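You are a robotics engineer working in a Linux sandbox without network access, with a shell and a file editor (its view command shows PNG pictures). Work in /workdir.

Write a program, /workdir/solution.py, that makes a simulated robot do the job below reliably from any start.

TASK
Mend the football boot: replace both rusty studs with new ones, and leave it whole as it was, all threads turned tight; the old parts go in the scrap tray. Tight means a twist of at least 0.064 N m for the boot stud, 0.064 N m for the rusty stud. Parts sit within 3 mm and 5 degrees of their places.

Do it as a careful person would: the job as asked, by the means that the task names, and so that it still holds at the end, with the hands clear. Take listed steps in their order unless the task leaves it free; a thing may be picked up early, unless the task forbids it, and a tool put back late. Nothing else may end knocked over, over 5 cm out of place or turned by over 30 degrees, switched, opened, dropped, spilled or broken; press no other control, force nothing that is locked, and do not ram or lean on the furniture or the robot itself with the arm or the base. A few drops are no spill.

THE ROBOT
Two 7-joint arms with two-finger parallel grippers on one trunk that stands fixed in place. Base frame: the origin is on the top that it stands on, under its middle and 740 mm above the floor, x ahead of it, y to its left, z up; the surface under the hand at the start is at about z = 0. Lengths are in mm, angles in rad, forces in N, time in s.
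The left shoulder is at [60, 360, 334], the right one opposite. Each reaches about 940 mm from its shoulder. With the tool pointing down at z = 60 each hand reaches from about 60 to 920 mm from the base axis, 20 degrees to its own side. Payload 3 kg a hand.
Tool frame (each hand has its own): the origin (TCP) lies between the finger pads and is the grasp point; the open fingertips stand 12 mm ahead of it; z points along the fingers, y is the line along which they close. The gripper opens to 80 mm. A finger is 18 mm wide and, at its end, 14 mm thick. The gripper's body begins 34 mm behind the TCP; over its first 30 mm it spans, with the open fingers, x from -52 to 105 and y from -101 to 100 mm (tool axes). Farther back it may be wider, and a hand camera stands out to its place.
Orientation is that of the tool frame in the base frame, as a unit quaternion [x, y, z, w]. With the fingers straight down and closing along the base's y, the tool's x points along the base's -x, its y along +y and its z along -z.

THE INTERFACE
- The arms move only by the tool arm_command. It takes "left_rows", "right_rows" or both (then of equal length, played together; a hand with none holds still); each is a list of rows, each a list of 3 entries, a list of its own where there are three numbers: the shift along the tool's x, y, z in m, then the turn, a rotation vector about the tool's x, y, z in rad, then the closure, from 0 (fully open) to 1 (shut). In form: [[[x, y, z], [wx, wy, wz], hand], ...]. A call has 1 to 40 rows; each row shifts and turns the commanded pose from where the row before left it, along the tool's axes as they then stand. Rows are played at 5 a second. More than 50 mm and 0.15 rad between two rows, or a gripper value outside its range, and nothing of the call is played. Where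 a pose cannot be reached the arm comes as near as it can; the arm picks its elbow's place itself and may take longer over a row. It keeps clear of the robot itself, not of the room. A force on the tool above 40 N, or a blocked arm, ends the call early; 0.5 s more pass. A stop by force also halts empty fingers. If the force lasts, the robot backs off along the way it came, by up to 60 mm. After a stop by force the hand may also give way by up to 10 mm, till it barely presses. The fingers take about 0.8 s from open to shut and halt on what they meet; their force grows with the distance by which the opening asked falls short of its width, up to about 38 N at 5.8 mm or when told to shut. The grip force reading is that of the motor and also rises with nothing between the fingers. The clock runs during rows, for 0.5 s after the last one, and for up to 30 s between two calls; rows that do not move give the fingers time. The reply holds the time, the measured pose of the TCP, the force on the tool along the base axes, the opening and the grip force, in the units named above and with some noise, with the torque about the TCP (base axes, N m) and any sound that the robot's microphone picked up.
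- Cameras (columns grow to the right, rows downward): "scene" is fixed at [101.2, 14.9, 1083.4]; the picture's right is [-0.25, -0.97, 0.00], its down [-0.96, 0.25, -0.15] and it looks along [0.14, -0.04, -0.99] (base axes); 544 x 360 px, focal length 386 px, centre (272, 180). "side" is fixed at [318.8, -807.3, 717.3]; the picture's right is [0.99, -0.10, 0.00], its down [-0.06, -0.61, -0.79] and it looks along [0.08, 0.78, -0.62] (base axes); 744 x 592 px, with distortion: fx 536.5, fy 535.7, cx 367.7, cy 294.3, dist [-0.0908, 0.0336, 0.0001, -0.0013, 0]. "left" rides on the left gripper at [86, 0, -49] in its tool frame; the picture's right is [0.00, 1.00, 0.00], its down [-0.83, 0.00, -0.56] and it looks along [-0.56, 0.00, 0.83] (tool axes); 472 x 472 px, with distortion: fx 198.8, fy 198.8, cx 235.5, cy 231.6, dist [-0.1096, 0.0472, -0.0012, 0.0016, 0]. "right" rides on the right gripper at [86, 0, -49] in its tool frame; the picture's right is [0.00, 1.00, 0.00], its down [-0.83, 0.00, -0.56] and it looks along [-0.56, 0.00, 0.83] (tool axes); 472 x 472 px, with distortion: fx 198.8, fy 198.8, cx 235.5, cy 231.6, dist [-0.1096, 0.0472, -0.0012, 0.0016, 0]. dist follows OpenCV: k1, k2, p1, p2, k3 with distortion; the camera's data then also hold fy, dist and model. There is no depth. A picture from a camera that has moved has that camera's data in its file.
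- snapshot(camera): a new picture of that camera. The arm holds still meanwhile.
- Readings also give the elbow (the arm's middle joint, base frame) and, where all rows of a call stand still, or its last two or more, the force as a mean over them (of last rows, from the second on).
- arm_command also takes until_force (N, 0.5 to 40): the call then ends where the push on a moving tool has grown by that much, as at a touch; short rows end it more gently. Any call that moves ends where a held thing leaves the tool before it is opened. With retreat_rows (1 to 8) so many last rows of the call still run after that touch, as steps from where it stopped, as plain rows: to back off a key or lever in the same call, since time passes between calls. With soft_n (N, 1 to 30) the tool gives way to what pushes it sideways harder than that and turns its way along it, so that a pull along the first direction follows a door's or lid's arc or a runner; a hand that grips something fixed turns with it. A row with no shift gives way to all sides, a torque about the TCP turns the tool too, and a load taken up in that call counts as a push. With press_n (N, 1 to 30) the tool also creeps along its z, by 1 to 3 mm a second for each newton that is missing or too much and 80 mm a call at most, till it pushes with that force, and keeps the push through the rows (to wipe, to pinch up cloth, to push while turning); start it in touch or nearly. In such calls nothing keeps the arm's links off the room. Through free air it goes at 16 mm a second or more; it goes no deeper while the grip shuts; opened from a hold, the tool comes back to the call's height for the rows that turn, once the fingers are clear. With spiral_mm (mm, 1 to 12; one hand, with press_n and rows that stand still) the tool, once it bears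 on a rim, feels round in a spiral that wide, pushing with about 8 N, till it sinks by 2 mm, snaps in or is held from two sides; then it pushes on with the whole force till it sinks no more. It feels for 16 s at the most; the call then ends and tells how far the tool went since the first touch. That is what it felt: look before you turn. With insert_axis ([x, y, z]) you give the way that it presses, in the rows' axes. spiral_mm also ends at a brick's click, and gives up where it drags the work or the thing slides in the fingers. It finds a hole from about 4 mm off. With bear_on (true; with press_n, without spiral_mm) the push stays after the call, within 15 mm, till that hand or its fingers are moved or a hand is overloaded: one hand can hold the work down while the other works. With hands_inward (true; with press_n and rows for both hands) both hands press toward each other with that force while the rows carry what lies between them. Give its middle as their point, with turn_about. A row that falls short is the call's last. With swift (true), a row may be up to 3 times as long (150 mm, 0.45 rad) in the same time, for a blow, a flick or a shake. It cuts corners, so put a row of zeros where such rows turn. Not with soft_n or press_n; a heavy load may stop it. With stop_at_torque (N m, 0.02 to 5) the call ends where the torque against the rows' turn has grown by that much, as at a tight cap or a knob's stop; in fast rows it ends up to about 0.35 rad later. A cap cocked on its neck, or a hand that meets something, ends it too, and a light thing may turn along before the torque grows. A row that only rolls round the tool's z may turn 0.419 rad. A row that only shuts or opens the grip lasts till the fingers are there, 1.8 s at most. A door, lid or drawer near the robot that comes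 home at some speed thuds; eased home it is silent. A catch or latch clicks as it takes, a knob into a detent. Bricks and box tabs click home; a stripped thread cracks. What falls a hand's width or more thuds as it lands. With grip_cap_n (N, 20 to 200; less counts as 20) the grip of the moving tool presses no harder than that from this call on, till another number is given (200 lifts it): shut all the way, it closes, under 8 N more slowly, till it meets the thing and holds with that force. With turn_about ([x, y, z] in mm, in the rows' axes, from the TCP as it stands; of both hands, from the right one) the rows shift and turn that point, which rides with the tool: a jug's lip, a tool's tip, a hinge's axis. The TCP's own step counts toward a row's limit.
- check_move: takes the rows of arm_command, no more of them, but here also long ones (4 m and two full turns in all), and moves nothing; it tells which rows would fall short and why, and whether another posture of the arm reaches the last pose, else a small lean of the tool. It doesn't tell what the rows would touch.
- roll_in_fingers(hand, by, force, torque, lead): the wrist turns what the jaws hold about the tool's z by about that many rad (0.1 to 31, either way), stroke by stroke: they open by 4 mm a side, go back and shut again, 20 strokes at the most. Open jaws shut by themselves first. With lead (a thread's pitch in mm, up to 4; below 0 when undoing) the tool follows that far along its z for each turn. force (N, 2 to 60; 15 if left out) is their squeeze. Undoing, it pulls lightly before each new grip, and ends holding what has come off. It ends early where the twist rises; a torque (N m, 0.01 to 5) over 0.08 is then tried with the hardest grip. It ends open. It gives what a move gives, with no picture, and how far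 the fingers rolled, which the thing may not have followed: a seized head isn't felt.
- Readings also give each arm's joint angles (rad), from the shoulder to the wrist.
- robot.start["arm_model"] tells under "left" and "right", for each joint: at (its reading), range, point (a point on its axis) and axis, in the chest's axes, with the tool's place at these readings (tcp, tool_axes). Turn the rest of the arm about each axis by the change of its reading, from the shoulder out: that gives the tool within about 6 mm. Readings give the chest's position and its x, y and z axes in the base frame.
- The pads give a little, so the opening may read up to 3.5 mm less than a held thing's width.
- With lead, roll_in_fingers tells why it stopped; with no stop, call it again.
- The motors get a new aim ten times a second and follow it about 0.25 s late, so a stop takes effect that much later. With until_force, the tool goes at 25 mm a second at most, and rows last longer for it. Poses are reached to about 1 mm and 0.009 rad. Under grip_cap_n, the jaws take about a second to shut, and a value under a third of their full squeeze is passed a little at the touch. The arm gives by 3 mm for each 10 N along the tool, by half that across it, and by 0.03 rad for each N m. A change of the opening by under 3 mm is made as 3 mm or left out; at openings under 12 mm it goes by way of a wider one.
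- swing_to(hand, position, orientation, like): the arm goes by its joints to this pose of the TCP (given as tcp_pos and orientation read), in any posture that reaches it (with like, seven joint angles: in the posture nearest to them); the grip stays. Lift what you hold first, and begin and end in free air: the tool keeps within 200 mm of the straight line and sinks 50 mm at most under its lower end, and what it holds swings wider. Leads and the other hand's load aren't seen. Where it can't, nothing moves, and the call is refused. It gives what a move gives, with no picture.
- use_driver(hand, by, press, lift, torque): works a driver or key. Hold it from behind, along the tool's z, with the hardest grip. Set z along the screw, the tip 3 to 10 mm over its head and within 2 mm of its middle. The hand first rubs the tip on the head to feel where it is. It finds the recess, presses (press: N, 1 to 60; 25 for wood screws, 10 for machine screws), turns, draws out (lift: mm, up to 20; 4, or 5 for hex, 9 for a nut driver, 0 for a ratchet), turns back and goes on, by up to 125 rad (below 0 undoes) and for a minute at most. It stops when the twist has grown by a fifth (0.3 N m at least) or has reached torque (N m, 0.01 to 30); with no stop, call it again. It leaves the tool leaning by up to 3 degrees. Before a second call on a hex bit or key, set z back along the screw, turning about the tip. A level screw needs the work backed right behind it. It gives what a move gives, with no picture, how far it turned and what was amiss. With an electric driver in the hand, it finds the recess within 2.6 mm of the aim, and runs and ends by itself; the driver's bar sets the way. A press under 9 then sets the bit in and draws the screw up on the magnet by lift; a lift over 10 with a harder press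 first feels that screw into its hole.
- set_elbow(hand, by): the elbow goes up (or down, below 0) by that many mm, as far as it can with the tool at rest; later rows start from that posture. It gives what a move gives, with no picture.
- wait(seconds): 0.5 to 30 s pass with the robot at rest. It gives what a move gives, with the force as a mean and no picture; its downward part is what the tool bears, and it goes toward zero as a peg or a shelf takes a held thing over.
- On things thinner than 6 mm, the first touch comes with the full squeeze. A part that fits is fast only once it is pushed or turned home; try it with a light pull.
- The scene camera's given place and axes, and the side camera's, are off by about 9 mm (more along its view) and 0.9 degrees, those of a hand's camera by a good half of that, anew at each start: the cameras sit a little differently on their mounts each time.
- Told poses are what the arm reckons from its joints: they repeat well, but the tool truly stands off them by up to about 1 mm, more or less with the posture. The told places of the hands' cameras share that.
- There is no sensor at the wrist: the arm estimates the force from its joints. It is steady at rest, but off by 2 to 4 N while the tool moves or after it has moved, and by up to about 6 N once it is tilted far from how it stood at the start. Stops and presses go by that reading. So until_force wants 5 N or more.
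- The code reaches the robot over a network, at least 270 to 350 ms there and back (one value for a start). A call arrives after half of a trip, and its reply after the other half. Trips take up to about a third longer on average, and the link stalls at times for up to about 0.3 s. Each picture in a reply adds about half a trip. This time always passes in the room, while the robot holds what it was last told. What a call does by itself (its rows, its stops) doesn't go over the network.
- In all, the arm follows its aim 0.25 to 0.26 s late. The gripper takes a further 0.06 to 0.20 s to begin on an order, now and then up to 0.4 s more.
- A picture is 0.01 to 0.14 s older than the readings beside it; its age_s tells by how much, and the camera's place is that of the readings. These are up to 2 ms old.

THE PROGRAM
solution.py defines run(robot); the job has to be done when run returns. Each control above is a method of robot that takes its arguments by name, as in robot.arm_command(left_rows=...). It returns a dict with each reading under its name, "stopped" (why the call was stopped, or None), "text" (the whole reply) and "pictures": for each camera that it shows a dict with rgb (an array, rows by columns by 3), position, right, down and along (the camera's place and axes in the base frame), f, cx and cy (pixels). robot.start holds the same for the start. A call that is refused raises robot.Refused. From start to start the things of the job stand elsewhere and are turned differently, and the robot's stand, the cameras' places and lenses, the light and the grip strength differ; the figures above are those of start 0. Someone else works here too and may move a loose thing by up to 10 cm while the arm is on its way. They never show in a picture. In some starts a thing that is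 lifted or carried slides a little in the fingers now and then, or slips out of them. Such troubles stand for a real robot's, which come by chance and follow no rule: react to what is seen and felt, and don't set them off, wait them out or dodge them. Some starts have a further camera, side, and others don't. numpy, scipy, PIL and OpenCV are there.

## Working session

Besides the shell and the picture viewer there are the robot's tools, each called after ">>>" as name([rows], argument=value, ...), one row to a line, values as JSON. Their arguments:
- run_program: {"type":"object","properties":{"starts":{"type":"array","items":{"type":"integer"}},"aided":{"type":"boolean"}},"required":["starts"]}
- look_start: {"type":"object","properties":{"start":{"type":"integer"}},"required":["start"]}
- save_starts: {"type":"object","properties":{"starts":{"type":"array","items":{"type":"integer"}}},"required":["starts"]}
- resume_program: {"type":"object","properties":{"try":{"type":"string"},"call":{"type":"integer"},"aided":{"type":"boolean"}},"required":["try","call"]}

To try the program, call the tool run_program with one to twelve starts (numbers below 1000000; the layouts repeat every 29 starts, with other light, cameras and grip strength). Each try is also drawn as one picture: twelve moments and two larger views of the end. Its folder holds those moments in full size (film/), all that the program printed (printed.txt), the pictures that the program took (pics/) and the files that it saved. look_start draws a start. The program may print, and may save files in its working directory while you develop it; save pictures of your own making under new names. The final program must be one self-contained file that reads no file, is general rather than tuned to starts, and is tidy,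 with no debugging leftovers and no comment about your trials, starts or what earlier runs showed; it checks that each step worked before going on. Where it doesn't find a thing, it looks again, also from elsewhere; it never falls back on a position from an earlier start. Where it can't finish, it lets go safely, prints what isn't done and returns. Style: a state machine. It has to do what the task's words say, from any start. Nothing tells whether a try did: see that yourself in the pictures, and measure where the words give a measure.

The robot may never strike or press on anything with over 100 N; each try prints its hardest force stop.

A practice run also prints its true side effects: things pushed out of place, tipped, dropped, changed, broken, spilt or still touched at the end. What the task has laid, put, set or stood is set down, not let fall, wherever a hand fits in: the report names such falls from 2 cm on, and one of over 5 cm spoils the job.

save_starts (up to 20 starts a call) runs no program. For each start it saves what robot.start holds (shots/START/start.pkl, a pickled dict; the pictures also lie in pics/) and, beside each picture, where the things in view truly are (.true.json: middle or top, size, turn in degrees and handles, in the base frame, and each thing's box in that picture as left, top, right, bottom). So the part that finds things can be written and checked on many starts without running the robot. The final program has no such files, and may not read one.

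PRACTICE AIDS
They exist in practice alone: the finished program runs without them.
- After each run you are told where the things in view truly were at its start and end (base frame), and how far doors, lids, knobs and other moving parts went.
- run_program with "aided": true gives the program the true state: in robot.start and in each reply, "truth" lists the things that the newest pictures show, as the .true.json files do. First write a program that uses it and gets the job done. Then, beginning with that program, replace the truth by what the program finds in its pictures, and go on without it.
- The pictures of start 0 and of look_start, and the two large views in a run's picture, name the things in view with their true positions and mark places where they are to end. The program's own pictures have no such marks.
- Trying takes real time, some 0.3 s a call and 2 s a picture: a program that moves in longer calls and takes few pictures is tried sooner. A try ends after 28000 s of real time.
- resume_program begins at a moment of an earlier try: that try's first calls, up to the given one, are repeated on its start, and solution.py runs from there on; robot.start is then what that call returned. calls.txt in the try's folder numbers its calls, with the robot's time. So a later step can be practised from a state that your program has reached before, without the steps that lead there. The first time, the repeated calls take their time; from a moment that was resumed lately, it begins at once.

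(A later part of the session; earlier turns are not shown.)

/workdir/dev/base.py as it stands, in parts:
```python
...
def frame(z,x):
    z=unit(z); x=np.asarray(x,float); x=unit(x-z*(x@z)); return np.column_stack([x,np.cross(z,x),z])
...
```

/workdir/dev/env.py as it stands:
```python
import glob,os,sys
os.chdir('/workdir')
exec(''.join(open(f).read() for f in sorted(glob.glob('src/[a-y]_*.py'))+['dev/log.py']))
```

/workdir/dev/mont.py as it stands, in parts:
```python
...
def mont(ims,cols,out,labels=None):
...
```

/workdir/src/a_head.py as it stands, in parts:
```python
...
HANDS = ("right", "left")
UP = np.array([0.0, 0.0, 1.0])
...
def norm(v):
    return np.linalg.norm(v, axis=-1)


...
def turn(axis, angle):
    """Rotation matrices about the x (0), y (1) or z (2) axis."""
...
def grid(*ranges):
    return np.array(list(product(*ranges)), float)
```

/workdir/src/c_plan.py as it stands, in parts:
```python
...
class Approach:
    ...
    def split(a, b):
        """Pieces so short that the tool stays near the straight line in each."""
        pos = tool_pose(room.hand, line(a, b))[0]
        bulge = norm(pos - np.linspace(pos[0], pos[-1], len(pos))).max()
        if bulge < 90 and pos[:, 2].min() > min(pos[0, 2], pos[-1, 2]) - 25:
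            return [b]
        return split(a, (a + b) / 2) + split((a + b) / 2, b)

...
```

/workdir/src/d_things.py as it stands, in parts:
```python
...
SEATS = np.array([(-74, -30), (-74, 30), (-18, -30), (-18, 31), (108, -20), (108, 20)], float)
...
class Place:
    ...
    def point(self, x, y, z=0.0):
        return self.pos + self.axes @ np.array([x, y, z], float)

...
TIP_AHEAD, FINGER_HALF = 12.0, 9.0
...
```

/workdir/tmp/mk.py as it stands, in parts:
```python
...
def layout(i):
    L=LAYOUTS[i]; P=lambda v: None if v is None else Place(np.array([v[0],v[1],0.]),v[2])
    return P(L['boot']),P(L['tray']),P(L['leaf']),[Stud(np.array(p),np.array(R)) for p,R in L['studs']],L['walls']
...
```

View /workdir/tmp/m.png

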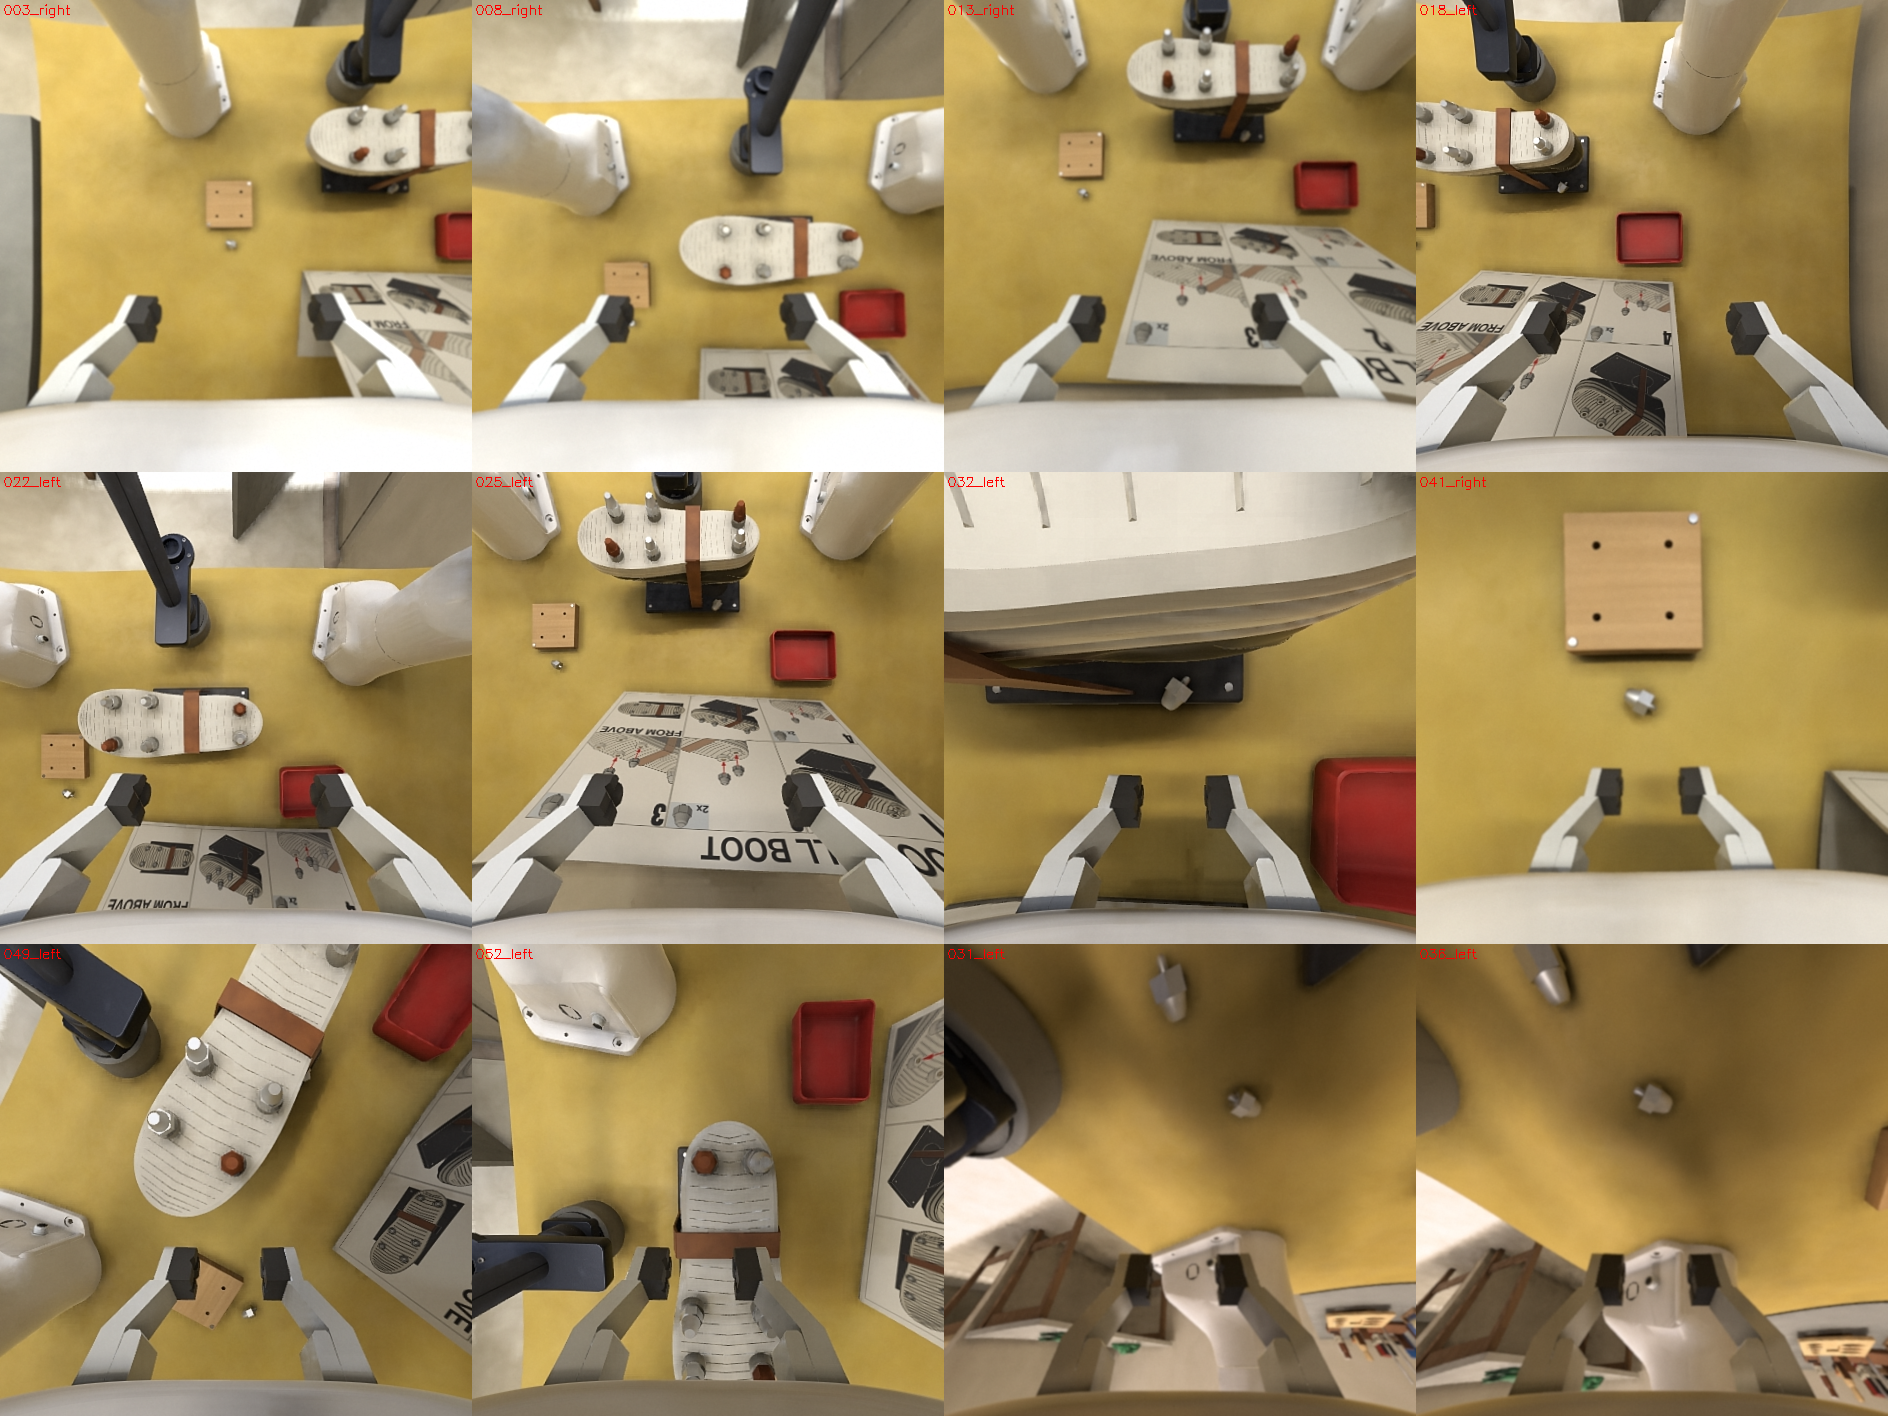

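```bash
cd /workdir; cat > tmp/t.py <<'E'
exec(open('/workdir/dev/env.py').read())
r=pickle.load(open('runs/019_start35/s003.pkl','rb')); p=r['pictures']['right']
print({k:v for k,v in p.items() if k!='rgb'}); print(r['truth'][:2]); print(r['right_tcp_pos'],r['right_orientation'])
R=Rotation.from_quat(r['right_orientation']).as_matrix(); print((p['position']-np.array(r['right_tcp_pos']))@R, np.array([p['right'],p['down'],p['along']])@R*1000)
def proj(p,X,d,w):
    A=Rotation.from_rotvec(w).as_matrix()
    Rc=np.array([p['right'],p['down'],p['along']]).T
    c=(X-p['position']-Rc@d)@Rc@A
    x,y=c[...,0]/c[...,2],c[...,1]/c[...,2]
    k1,k2,p1,p2,k3=p['dist']; r2=x*x+y*y; g=1+k1*r2+k2*r2**2
    return np.stack([(x*g+2*p1*x*y+p2*(r2+2*x*x))*p['f']+p['cx'],(y*g+p1*(r2+2*y*y)+2*p2*x*y)*p['fy']+p['cy']],-1)
out={}
for d in sorted(glob.glob('runs/019_*')):
  for h in HANDS:
    obs=[]
    for f in sorted(glob.glob(d+'/s*.pkl')):
        r=pickle.load(open(f,'rb'))
        if h not in r['pictures']: continue
        for t in r['truth']:
            if 'stud' in t['name'] and 'box' in t and min(t['box'])>2 and max(t['box'])<469:
                R=turn(2,np.radians(t['yaw']))@turn(0,np.radians(t['tilt']))
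                c=np.array(t['centre'],float)
                if c[2]>100: c[2]=149.7
                obs.append((r['pictures'][h],c+(grid((-1,1),(-1,1),(-1,1))*[9.24,8,12.5])@R.T,np.array(t['box'],float)))
    def res(x):
        o=[]
        for p,X,b in obs:
            uv=proj(p,X,x[:3],x[3:6]); o.append(np.r_[uv.min(0),uv.max(0)]-b)
        return np.concatenate(o)
    if not obs: print('no boxes'); break
    s=optimize.least_squares(res,np.zeros(6),loss='soft_l1',x_scale=[1,1,1,.01,.01,.01]); e=s.fun.reshape(-1,4)
    print(d[-2:],h,len(obs),s.x[:3],np.degrees(s.x[3:]),e.mean(0),e.std(0)); out[d,h]=s.x
pickle.dump(out,open('tmp/mounts.pkl','wb'))
E
python3 tmp/t.py
```

```text
{'position': array([ 339.1, -259.5,  419.6]), 'right': array([-0.,  1., -0.]), 'down': array([1.  , 0.  , 0.01]), 'along': array([ 0.01, -0.  , -1.  ]), 'f': 198.8, 'cx': 235.5, 'cy': 231.6, 'fy': 198.8, 'dist': array([-0.11,  0.05, -0.  ,  0.  ,  0.  ]), 'model': 'radial', 'age_s': 0.032}
[{'name': 'boot stud', 'centre': [216.0, 108.0, 150.0], 'size': [18.0, 16.0, 25.0], 'yaw': -90.0, 'tilt': 0, 'foot_top_z': [137.0, 162.0]}, {'name': 'boot stud', 'centre': [247.0, 81.0, 20.0], 'size': [18.0, 16.0, 25.0], 'yaw': 53.0, 'tilt': 90, 'foot_top_z': [12.0, 28.0]}]
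[383.5, -259.8, 330.8] [-0.002, 0.957, -0.001, -0.291]
[ 86.32   0.43 -49.05] [[  -0.75 1000.01   -0.32]
 [-827.78   -0.81 -561.09]
 [-561.08   -0.07  827.78]]
no boxes
no boxes
no boxes
no boxes
no boxes
no boxes
```

```bash
cd /workdir; cat > src/f_view.py <<'E'
# ---------------------------------------------------------------- pictures

def blurred(image, sigma):
    return cv2.GaussianBlur(image.astype(np.float32), (0, 0), sigma)


def best_of(score, start, spans, rounds=4, count=600):
    """Climbs to a peak of the score, which takes many rows of parameters at once."""
    random = np.random.default_rng(0)
    best, spans = np.array(start, float), np.array(spans, float)
    for _ in range(rounds):
        trials = np.vstack([best, best + random.uniform(-1, 1, (count, len(best))) * spans])
        scores = score(trials)
        best, spans = trials[scores.argmax()], spans / 2
    return best, scores.max()


class View:
    """A hand camera's picture, with the pose and the opening of the hand."""

    def __init__(self, picture, hand, pose, width):
        self.picture, self.hand, self.pose, self.width = picture, hand, pose, width
        self.remount(np.zeros(4))
        self.rgb = picture["rgb"].astype(np.float32)
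        self.light = blurred(np.log(self.rgb.mean(2) + 12), 0.6)
        logs = np.log(blurred(self.rgb, 0.7) + 6)
        tint = np.dstack([logs[..., 0] - logs[..., 1], logs[..., 2] - logs[..., 1]])
        self.tint = tint - self.bench_tint(tint)

    def bench_tint(self, tint):
        """The commonest strong yellow: the measure against which all colours are taken."""
        yellow = tint[(tint[..., 1] < -0.4) & (np.abs(tint[..., 0] - 0.2) < 0.25) & (self.light > np.log(60))]
        if len(yellow) < 500:
            return np.array([0.2, -0.8], np.float32)
        middle = np.median(yellow, 0)
        return np.median(yellow[norm(yellow - middle) < 0.2], 0) if (norm(yellow - middle) < 0.2).any() else middle

    def remount(self, mount):
        """Takes the camera to sit off its told place by a shift along its own axes and a roll."""
        axes = np.column_stack([self.picture[name] for name in ("right", "down", "along")])
        self.pos, self.axes = self.picture["position"] + axes @ mount[:3], axes @ turn(2, mount[3])

    def pixels(self, seen):
        """Columns and rows of points given in the camera's axes; they lie outside the picture if not in view."""
        k1, k2, p1, p2, k3 = self.picture.get("dist", np.zeros(5))
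        depth = np.maximum(seen[..., 2], 1e-3)
        x, y = np.clip(seen[..., 0] / depth, -2, 2), np.clip(seen[..., 1] / depth, -2, 2)
        r2 = x * x + y * y
        gain = 1 + r2 * (k1 + r2 * (k2 + r2 * k3))
        x, y = x * gain + 2 * p1 * x * y + p2 * (r2 + 2 * x * x), y * gain + 2 * p2 * x * y + p1 * (r2 + 2 * y * y)
        f = self.picture["f"]
        return np.stack([x * f + self.picture["cx"], y * self.picture.get("fy", f) + self.picture["cy"]], -1)

    def project(self, points):
        return self.pixels((points - self.pos) @ self.axes)

    @staticmethod
    def sample(image, pixels):
        flat = pixels.reshape(-1, 2).astype(np.float32)
        rows = np.resize(flat, (len(flat) // 1024 + 1, 1024, 2))
        values = cv2.remap(image, rows, None, cv2.INTER_LINEAR, borderMode=cv2.BORDER_CONSTANT, borderValue=0)
        return values.reshape(-1, *image.shape[2:])[:len(flat)].reshape(pixels.shape[:-1] + image.shape[2:])


PAD_THICK, PAD_BACK = 10.0, -4.0


def pad_edges(width, reach):
    """Pairs of points just on and just off the black finger pads, in the tool frame."""
    along, across = np.linspace(-2, 10, 7), np.linspace(2.5, 8.5, 7)
    edges = ([(FINGER_HALF, y, TIP_AHEAD, 0, 0, 1) for y in across]
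             + [(-FINGER_HALF, y, PAD_BACK, 0, 0, -1) for y in across]
             + [(FINGER_HALF, PAD_THICK, z, 0, 1, 0) for z in along]
             + [(x, PAD_THICK, PAD_BACK, 0, 1, 0) for x in (-6, -3, 0, 3)])
    edges = np.array(edges, float) + [0, width / 2, 0, 0, 0, 0]
    edges = np.vstack([edges, edges * [1, -1, 1, 1, -1, 1]])
    return np.array([edges[:, :3] - reach * edges[:, 3:], edges[:, :3] + reach * edges[:, 3:]])


def find_mount(views):
    """How a hand's camera really sits, told by where its pictures show the finger pads."""
    def contrast(mounts, reach):
        total = 0
        for view in views:
            view.remount(np.zeros(4))
            pos, rot = view.pose
            seen = (pos + pad_edges(view.width, reach).reshape(-1, 3) @ rot.T - view.pos) @ view.axes
            seen = (seen - mounts[:, None, :3]) @ turn(2, mounts[:, 3])
            on, off = np.split(view.sample(view.light, view.pixels(seen)), 2, 1)
            total = total + np.sqrt(np.clip(off - on, 0, 1.5) + 0.05).mean(1) - 0.3 * (on.mean(1) - np.log(50))
        return total / len(views)

    shifts = grid(np.arange(-13, 14), np.arange(-13, 14), np.arange(-14, 15, 2), (0,))
    mount = shifts[contrast(shifts, 1.5).argmax()]
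    return best_of(lambda mounts: contrast(mounts, 0.6), mount, (1.2, 1.2, 2.5, 0.025), rounds=5)
E
cat >> dev/env.py <<'E'
sys.path.insert(0,'/workdir/dev'); from mont import mont
exec(open('dev/layouts.py').read())
def load(f,h=None):
    r=pickle.load(open(f,'rb')); h=h or list(r['pictures'])[0]
    v=View(r['pictures'][h],h,(np.array(r[h+'_tcp_pos']),Rotation.from_quat(r[h+'_orientation']).as_matrix()),r[h+'_width']); v.truth=r.get('truth'); v.r=r; v.f=f
    return v
def run_views(d,calib=True):
    V=[load(f) for f in sorted(glob.glob(d+'/s[0-9]*.pkl'))]
    if os.path.exists(d+'/tags.pkl'):
        i,tags=pickle.load(open(d+'/tags.pkl','rb'))
        for v in V: v.tag=tags.get(int(v.f[-7:-4]),''); v.layout=i
    if calib:
        for h in HANDS:
            vs=[v for v in V if v.hand==h]
            if not vs: continue
            m,s=find_mount(vs[:3])
            for v in vs: v.remount(m); v.mount=m
    return V
def crop(v,X,half=40,s=4,pts=None,lines=None):
    u=v.project(np.asarray(X,float)); x0,y0=int(u[0])-half,int(u[1])-half
    M=np.array([[s,0,-x0*s+(s-1)/2],[0,s,-y0*s+(s-1)/2]],float)
    im=cv2.warpAffine(np.ascontiguousarray(v.picture['rgb'][:,:,::-1]),M,(2*half*s,2*half*s),flags=cv2.INTER_CUBIC)
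    for P,c in (pts or []):
        for p in np.asarray(P).reshape(-1,2)*s+M[:,2]: cv2.circle(im,(int(round(p[0])),int(round(p[1]))),1,c,-1)
    return im
E
cat > tmp/t.py <<'E'
exec(open('/workdir/dev/env.py').read())
ims=[];M=[]
for d in sorted(glob.glob('runs/019_*')):
    V=run_views(d,False)
    for h in HANDS:
        vs=[v for v in V if v.hand==h]; t=time.time(); m,s=find_mount(vs[:3]); t=time.time()-t
        print(d[-2:],h[0],m*[1,1,1,57.3],round(s,2),'%.1fs'%t,[((find_mount([v])[0]-m)*[1,1,1,57.3]).round(1).tolist() for v in (vs[0],vs[-1])]); M.append(m)
        for v in (vs[0],vs[-1]):
            v.remount(m); p,R=v.pose
            ims.append(crop(v,p+R@[0,v.width/2+4,4],32,4,[(v.project(p+pad_edges(v.width,0)@R.T),(0,0,255))]))
print(np.mean(M,0),np.std(M,0))
mont(ims,6,'tmp/m.png')
E
python3 tmp/t.py
```

```text
29 r [-6.88  0.45  6.72  0.61] 0.6 0.3s [[-0.1, 0.0, -0.3, 0.1], [0.0, -0.9, -1.3, -0.1]]
29 l [ 5.43 -5.45 -1.4   0.73] 0.63 0.2s [[0.1, 0.1, -0.2, -0.0], [0.5, -0.7, -2.2, -0.1]]
30 r [-2.16  1.47 -1.43 -0.22] 0.64 0.2s [[0.2, -0.3, -0.2, 0.1], [-0.2, 0.1, 0.2, -0.2]]
30 l [-0.84 -7.73 -0.93  0.37] 0.61 0.2s [[-0.1, 0.0, 0.0, 0.0], [0.5, -1.2, -2.2, 0.0]]
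31 r [  1.87  -0.37 -13.11  -0.62] 0.58 0.2s [[-0.0, -0.0, -0.1, 0.0], [0.0, -0.3, -2.1, -0.1]]
31 l [-4.62  4.93 -5.75  0.43] 0.64 0.2s [[-0.1, -0.4, -0.0, -0.2], [-0.2, -0.8, -1.2, 0.2]]
32 r [ 3.54 -1.33  9.7   0.09] 0.64 0.2s [[0.2, 0.0, -0.2, -0.1], [-1.2, -1.1, -1.3, -0.6]]
32 l [-2.26 -1.63  3.31  0.63] 0.56 0.2s [[-0.0, -0.4, 0.1, -0.1], [-0.0, -1.4, -3.4, 0.1]]
34 r [-3.43 -2.71  5.37 -0.01] 0.65 0.2s [[0.1, -0.1, 0.2, 0.1], [0.0, -0.2, -0.1, -0.0]]
34 l [-2.81 -5.99  3.26  0.09] 0.59 0.2s [[0.1, 0.1, -0.1, 0.1], [0.1, -1.0, -2.0, -0.2]]
35 r [ 1.06 -2.12 -6.11  0.84] 0.51 0.2s [[0.0, -0.1, 0.3, 0.0], [0.6, -1.7, -2.2, 0.1]]
35 l [ 3.64 -3.04  4.33  0.03] 0.6 0.2s [[-0.1, -0.4, -0.2, 0.0], [-0.7, -1.3, -1.6, 0.3]]
[-0.62 -1.96  0.33  0.  ] [3.58 3.31 6.15 0.01]
```

View /workdir/tmp/m.png

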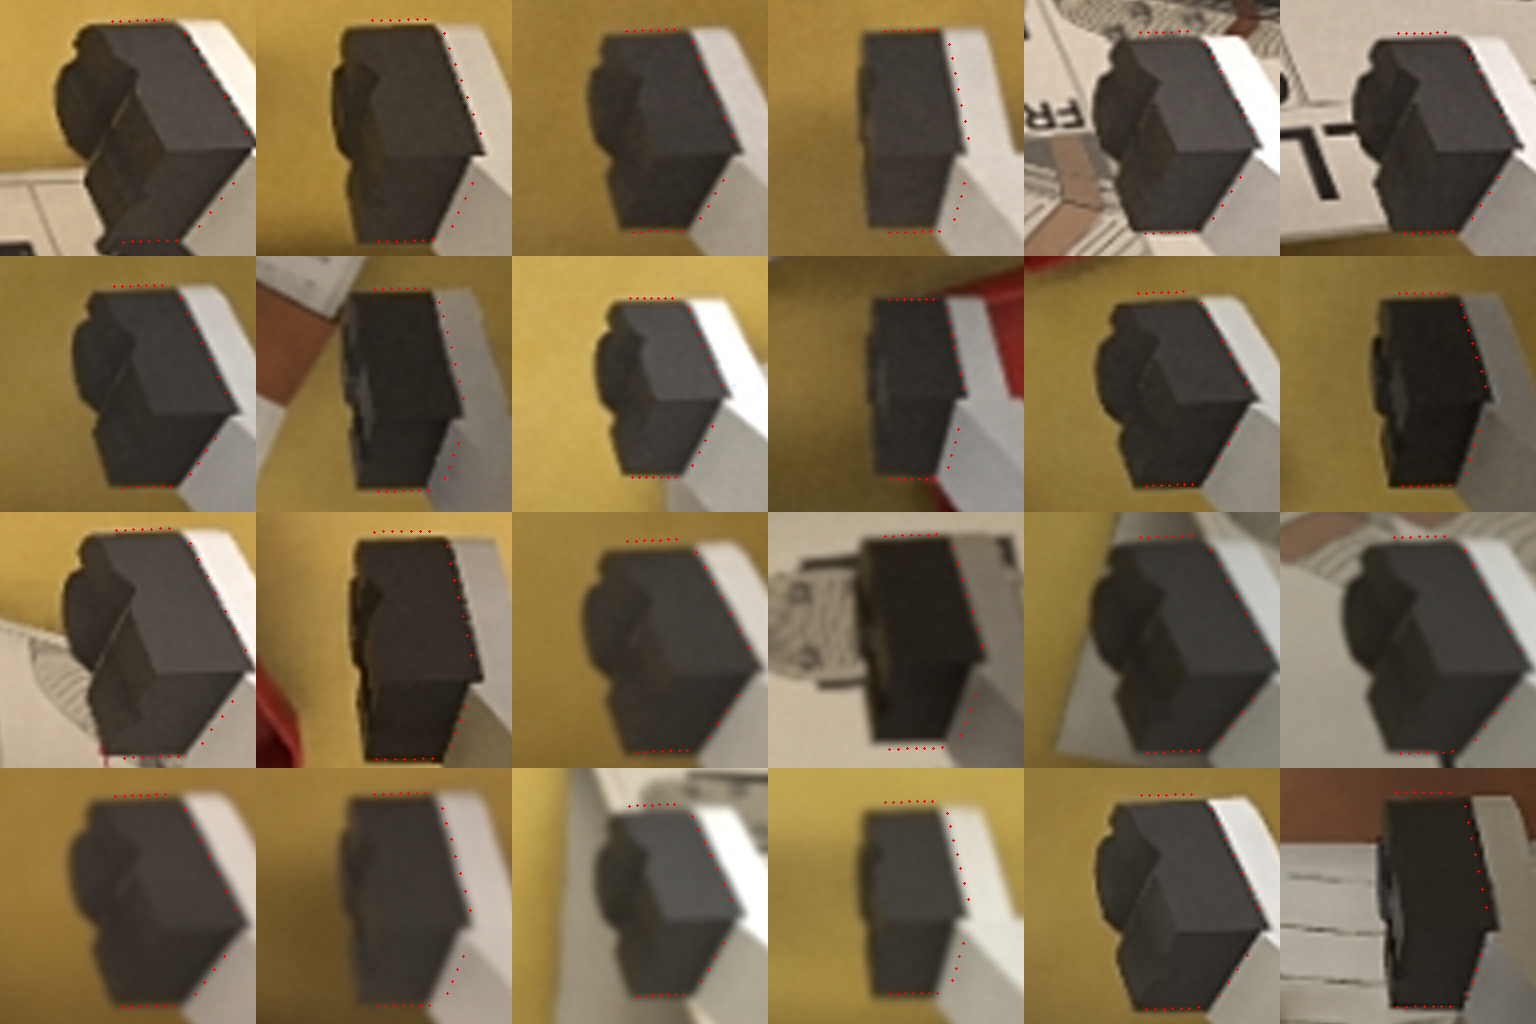

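```bash
cd /workdir; cat > tmp/t.py <<'E'
exec(open('/workdir/dev/env.py').read())
cams=[]
for d in sorted(glob.glob('runs/019_*')):
    V=run_views(d)
    for h in HANDS:
        vs=[v for v in V if v.hand==h]
        if len({round(v.width/10) for v in vs})>1: cams.append(vs)
G=np.array([12,-4,10,10,9.])
def pad_edges(width, reach):
    zt,zb,y1,y2,xh=G
    along, across = np.linspace(-1, 9, 7), np.linspace(2.5, 7.5, 7)
    edges = ([(xh, y, zt, 0.5, 0, .8) for y in across]+ [(-xh, y, zb, -.5, 0, -.8) for y in across]
             + [(xh, y1, z, 0, 1, 0) for z in along]+ [(x, y2, zb, 0, 1, 0) for x in (-6, -3, 0, 3)])
    edges = np.array(edges, float) + [0, width / 2, 0, 0, 0, 0]
    edges = np.vstack([edges, edges * [1, -1, 1, 1, -1, 1]])
    return np.array([edges[:, :3] - reach * edges[:, 3:], edges[:, :3] + reach * edges[:, 3:]])
def offsets(v):
    """sub-pixel offset (mm along the normal) of each edge, from the mid level of the profile"""
    p,R=v.pose; t=np.linspace(-2.5,2.5,51); P=np.array([pad_edges(v.width,r)[1] for r in t])
    I=v.sample(blurred(v.rgb.mean(2),.4),v.project(p+P@R.T)); out=[]
    for side in (0,25):
        for a,b in((0,7),(7,14),(14,21),(21,25)):
            pr=I[:,side+a:side+b].mean(1); g=np.clip(np.gradient(pr),0,None)**3; out.append((g*t).sum()/g.sum())
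    return np.array(out)
N=len(cams); x=np.r_[np.concatenate([c[0].mount for c in cams]),G[1:4]]
def res(x):
    G[1:4]=x[-3:]; o=[]
    for k,c in enumerate(cams):
        for v in c: v.remount(x[4*k:4*k+4]); o.append(offsets(v))
    return np.concatenate(o)
s=optimize.least_squares(res,x,loss='soft_l1',f_scale=.15,diff_step=None,x_scale=np.r_[np.tile([1,1,1,.01],N),1,1,1],max_nfev=12,jac=lambda x:np.array([(res(x+e)-res(x-e))/(2*e.sum()) for e in np.diag(np.r_[np.tile([.2,.2,.3,.004],N),.2,.2,.2])]).T)
print(s.x[-3:]); m=s.x[:-3].reshape(-1,4); print(m*[1,1,1,57.3],m.mean(0)); print((m-[c[0].mount for c in cams])*[1,1,1,57.3]); e=s.fun.reshape(-1,8); print(np.median(np.abs(e),0))
E
python3 tmp/t.py
```

```text
[-2.88  9.17  8.31]
[[-6.92  0.9   9.51  0.44]
 [ 5.54 -4.53  1.81  0.75]
 [-0.64 -6.78  2.14  0.16]
 [ 2.01  0.2  -9.6  -0.42]
 [-4.62  5.34 -2.44  0.43]
 [ 3.45 -0.57 12.63  0.09]
 [-2.27 -0.87  6.41  0.62]
 [-2.45 -4.96  6.43  0.03]
 [ 1.13 -1.46 -2.55  0.86]
 [ 3.23 -2.82  7.16 -0.13]] [-0.15 -1.56  3.15  0.  ]
[[-0.05  0.45  2.79 -0.17]
 [ 0.12  0.92  3.21  0.02]
 [ 0.2   0.95  3.07 -0.21]
 [ 0.14  0.57  3.51  0.2 ]
 [-0.    0.41  3.31 -0.  ]
 [-0.08  0.75  2.93 -0.  ]
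 [-0.    0.76  3.1  -0.01]
 [ 0.36  1.02  3.17 -0.07]
 [ 0.07  0.66  3.56  0.02]
 [-0.41  0.22  2.83 -0.15]]
[0.18 0.18 0.22 0.4  0.18 0.2  0.27 0.18]
```

```bash
cd /workdir; python3 - <<'E'
s=open('src/f_view.py').read()
a=s.index('PAD_THICK, PAD_BACK'); b=s.index('    edges = np.array(edges, float) + [0, width')
s=s[:a]+'''def pad_edges(width, reach):
    """Pairs of points just on and just off the black finger pads, in the tool frame."""
    front, back, thick = TIP_AHEAD, -2.9, 9.2
    edges = ([(FINGER_HALF, y, front, 0.5, 0, 0.8) for y in np.linspace(2.5, 7.5, 7)]
             + [(-FINGER_HALF, y, back, -0.5, 0, -0.8) for y in np.linspace(2.5, 7, 7)]
             + [(FINGER_HALF, thick, z, 0, 1, 0) for z in np.linspace(-1, 9, 7)]
             + [(x, thick - 0.9, back, 0, 1, 0) for x in (-6, -3, 0, 3)])
'''+s[b:]
s=s.replace("np.arange(-13, 14), np.arange(-13, 14), np.arange(-14, 15, 2)","np.arange(-14, 15), np.arange(-14, 15), np.arange(-20, 21, 2)")
a=s.index('        self.rgb = picture'); b=s.index('    def remount')
s=s[:a]+'''        rgb = picture["rgb"].astype(np.float32)
        logs = np.log(blurred(rgb, 0.7) + 6)
        colour = np.dstack([logs[..., 0] - logs[..., 1], logs[..., 2] - logs[..., 1],
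                            blurred(np.log(rgb.mean(2) + 12), 0.6)])
        self.colour = colour - bench_colour(colour)
        self.red, self.blue, self.light = cv2.split(self.colour)

'''+s[b:]
s=s.replace('class View:','''def bench_colour(colour):
    """The commonest strong yellow: the measure against which all colours are taken."""
    yellow = colour[(np.abs(colour[..., 0] - 0.2) < 0.25) & (colour[..., 1] < -0.4) & (colour[..., 2] > 4.1)]
    middle = np.array([0.2, -0.8, 4.9], np.float32)
    for tolerance in (0.6, 0.2):
        alike = yellow[norm(yellow[:, :2] - middle[:2]) < tolerance]
        if len(alike) > 300:
            middle = np.median(alike, 0)
    return middle


class View:''')
s=s.replace("- 0.3 * (on.mean(1) - np.log(50))","- 0.3 * (on.mean(1) + 1)")
open('src/f_view.py','w').write(s)
E
cat > tmp/t.py <<'E'
exec(open('/workdir/dev/env.py').read())
BL={29:(328,-278)}
acc={}
for d in sorted(glob.glob('runs/019_*')):
    V=run_views(d); boot,tray,leaf,studs,walls=layout(V[0].layout)
    pts=dict(sole=[boot.point(x,0,136) for x in(-110,-45,10,75)],strap=[boot.point(39,y,138) for y in(-20,0,20)],rust=[boot.point(*SEATS[k],155) for k in(0,5)],good=[boot.point(*SEATS[k],155) for k in(1,2,3)],
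      tray=[tray.point(x,0,4) for x in(-20,0,20)],stud=[s.pos+s.axis*5+UP*3 for s in studs],leaf=[leaf.point(20,y,27) for y in(-150,-50,50,150)])
    if d.endswith('29'): pts['wood']=[np.array([328.+x,-278,16]) for x in(-10,0,10)]
    if d.endswith('35'): pts['plate']=[boot.point(x,-50,12) for x in(-20,0,100)]
    for v in V:
        if not v.tag.startswith('survey'): continue
        for k,p in pts.items():
            uv=v.project(np.array(p)); ok=(uv>5).all(1)&(uv<[467,290]).all(1)
            acc.setdefault(k,[]).extend(v.sample(v.colour,uv)[ok])
    print(d,[ (np.dstack([np.log((v.picture['rgb'][...,0]+6.)/(v.picture['rgb'][...,1]+6.)),np.log((v.picture['rgb'][...,2]+6.)/(v.picture['rgb'][...,1]+6.)),np.log(v.picture['rgb'].mean(2)+12)])-v.colour).mean((0,1)) for v in V[::3]])
for k,a in acc.items(): print(k,len(a),np.percentile(a,[10,50,90],axis=0).T.round(2).tolist())
v=run_views('runs/019_start34'); 
mont([np.clip(x,0,255).astype('u1') for w in (v[1],v[5],v[6]) for x in (w.picture['rgb'][...,::-1],w.red*150+100,w.blue*200+80)],3,'tmp/m.png')
E
python3 tmp/t.py
```

```text
runs/019_start29 [array([ 0.21, -0.68,  5.04]), array([ 0.22, -0.68,  4.82]), array([ 0.21, -0.67,  5.04]), array([ 0.21, -0.67,  4.93])]
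runs/019_start30 [array([ 0.19, -0.6 ,  5.03]), array([ 0.2 , -0.65,  4.75]), array([ 0.18, -0.61,  4.93]), array([ 0.2 , -0.64,  4.75])]
runs/019_start31 [array([ 0.17, -0.61,  5.09]), array([ 0.18, -0.66,  4.81]), array([ 0.17, -0.64,  4.81])]
runs/019_start32 [array([ 0.21, -0.64,  5.08]), array([ 0.2 , -0.67,  4.88]), array([ 0.19, -0.64,  4.88]), array([ 0.21, -0.66,  4.95])]
runs/019_start34 [array([ 0.16, -0.65,  4.83]), array([ 0.23, -0.67,  4.84]), array([ 0.24, -0.65,  4.66]), array([ 0.22, -0.66,  4.89])]
runs/019_start35 [array([ 0.16, -0.63,  5.09]), array([ 0.18, -0.64,  4.87]), array([ 0.18, -0.66,  4.82]), array([ 0.18, -0.61,  4.84])]
sole 131 [[-0.14, -0.13, -0.12], [0.53, 0.55, 0.56], [0.34, 0.44, 0.55]]
strap 94 [[0.16, 0.23, 0.29], [0.18, 0.29, 0.38], [-0.4, -0.17, -0.04]]
rust 52 [[0.33, 0.36, 0.43], [0.01, 0.17, 0.23], [-0.73, -0.44, -0.23]]
good 91 [[-0.16, -0.13, -0.09], [0.47, 0.55, 0.61], [-0.09, 0.14, 0.51]]
tray 85 [[0.52, 0.88, 0.99], [0.44, 0.5, 0.56], [-0.48, -0.34, -0.06]]
stud 61 [[-0.14, -0.11, -0.06], [0.4, 0.51, 0.57], [-0.41, 0.01, 0.45]]
leaf 53 [[-0.12, -0.11, -0.05], [0.46, 0.51, 0.53], [-0.64, 0.06, 0.32]]
wood 9 [[0.04, 0.05, 0.05], [0.25, 0.28, 0.29], [0.08, 0.18, 0.22]]
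plate 18 [[-0.15, -0.12, 0.02], [0.35, 0.54, 0.65], [-1.46, -1.24, 0.24]]
```

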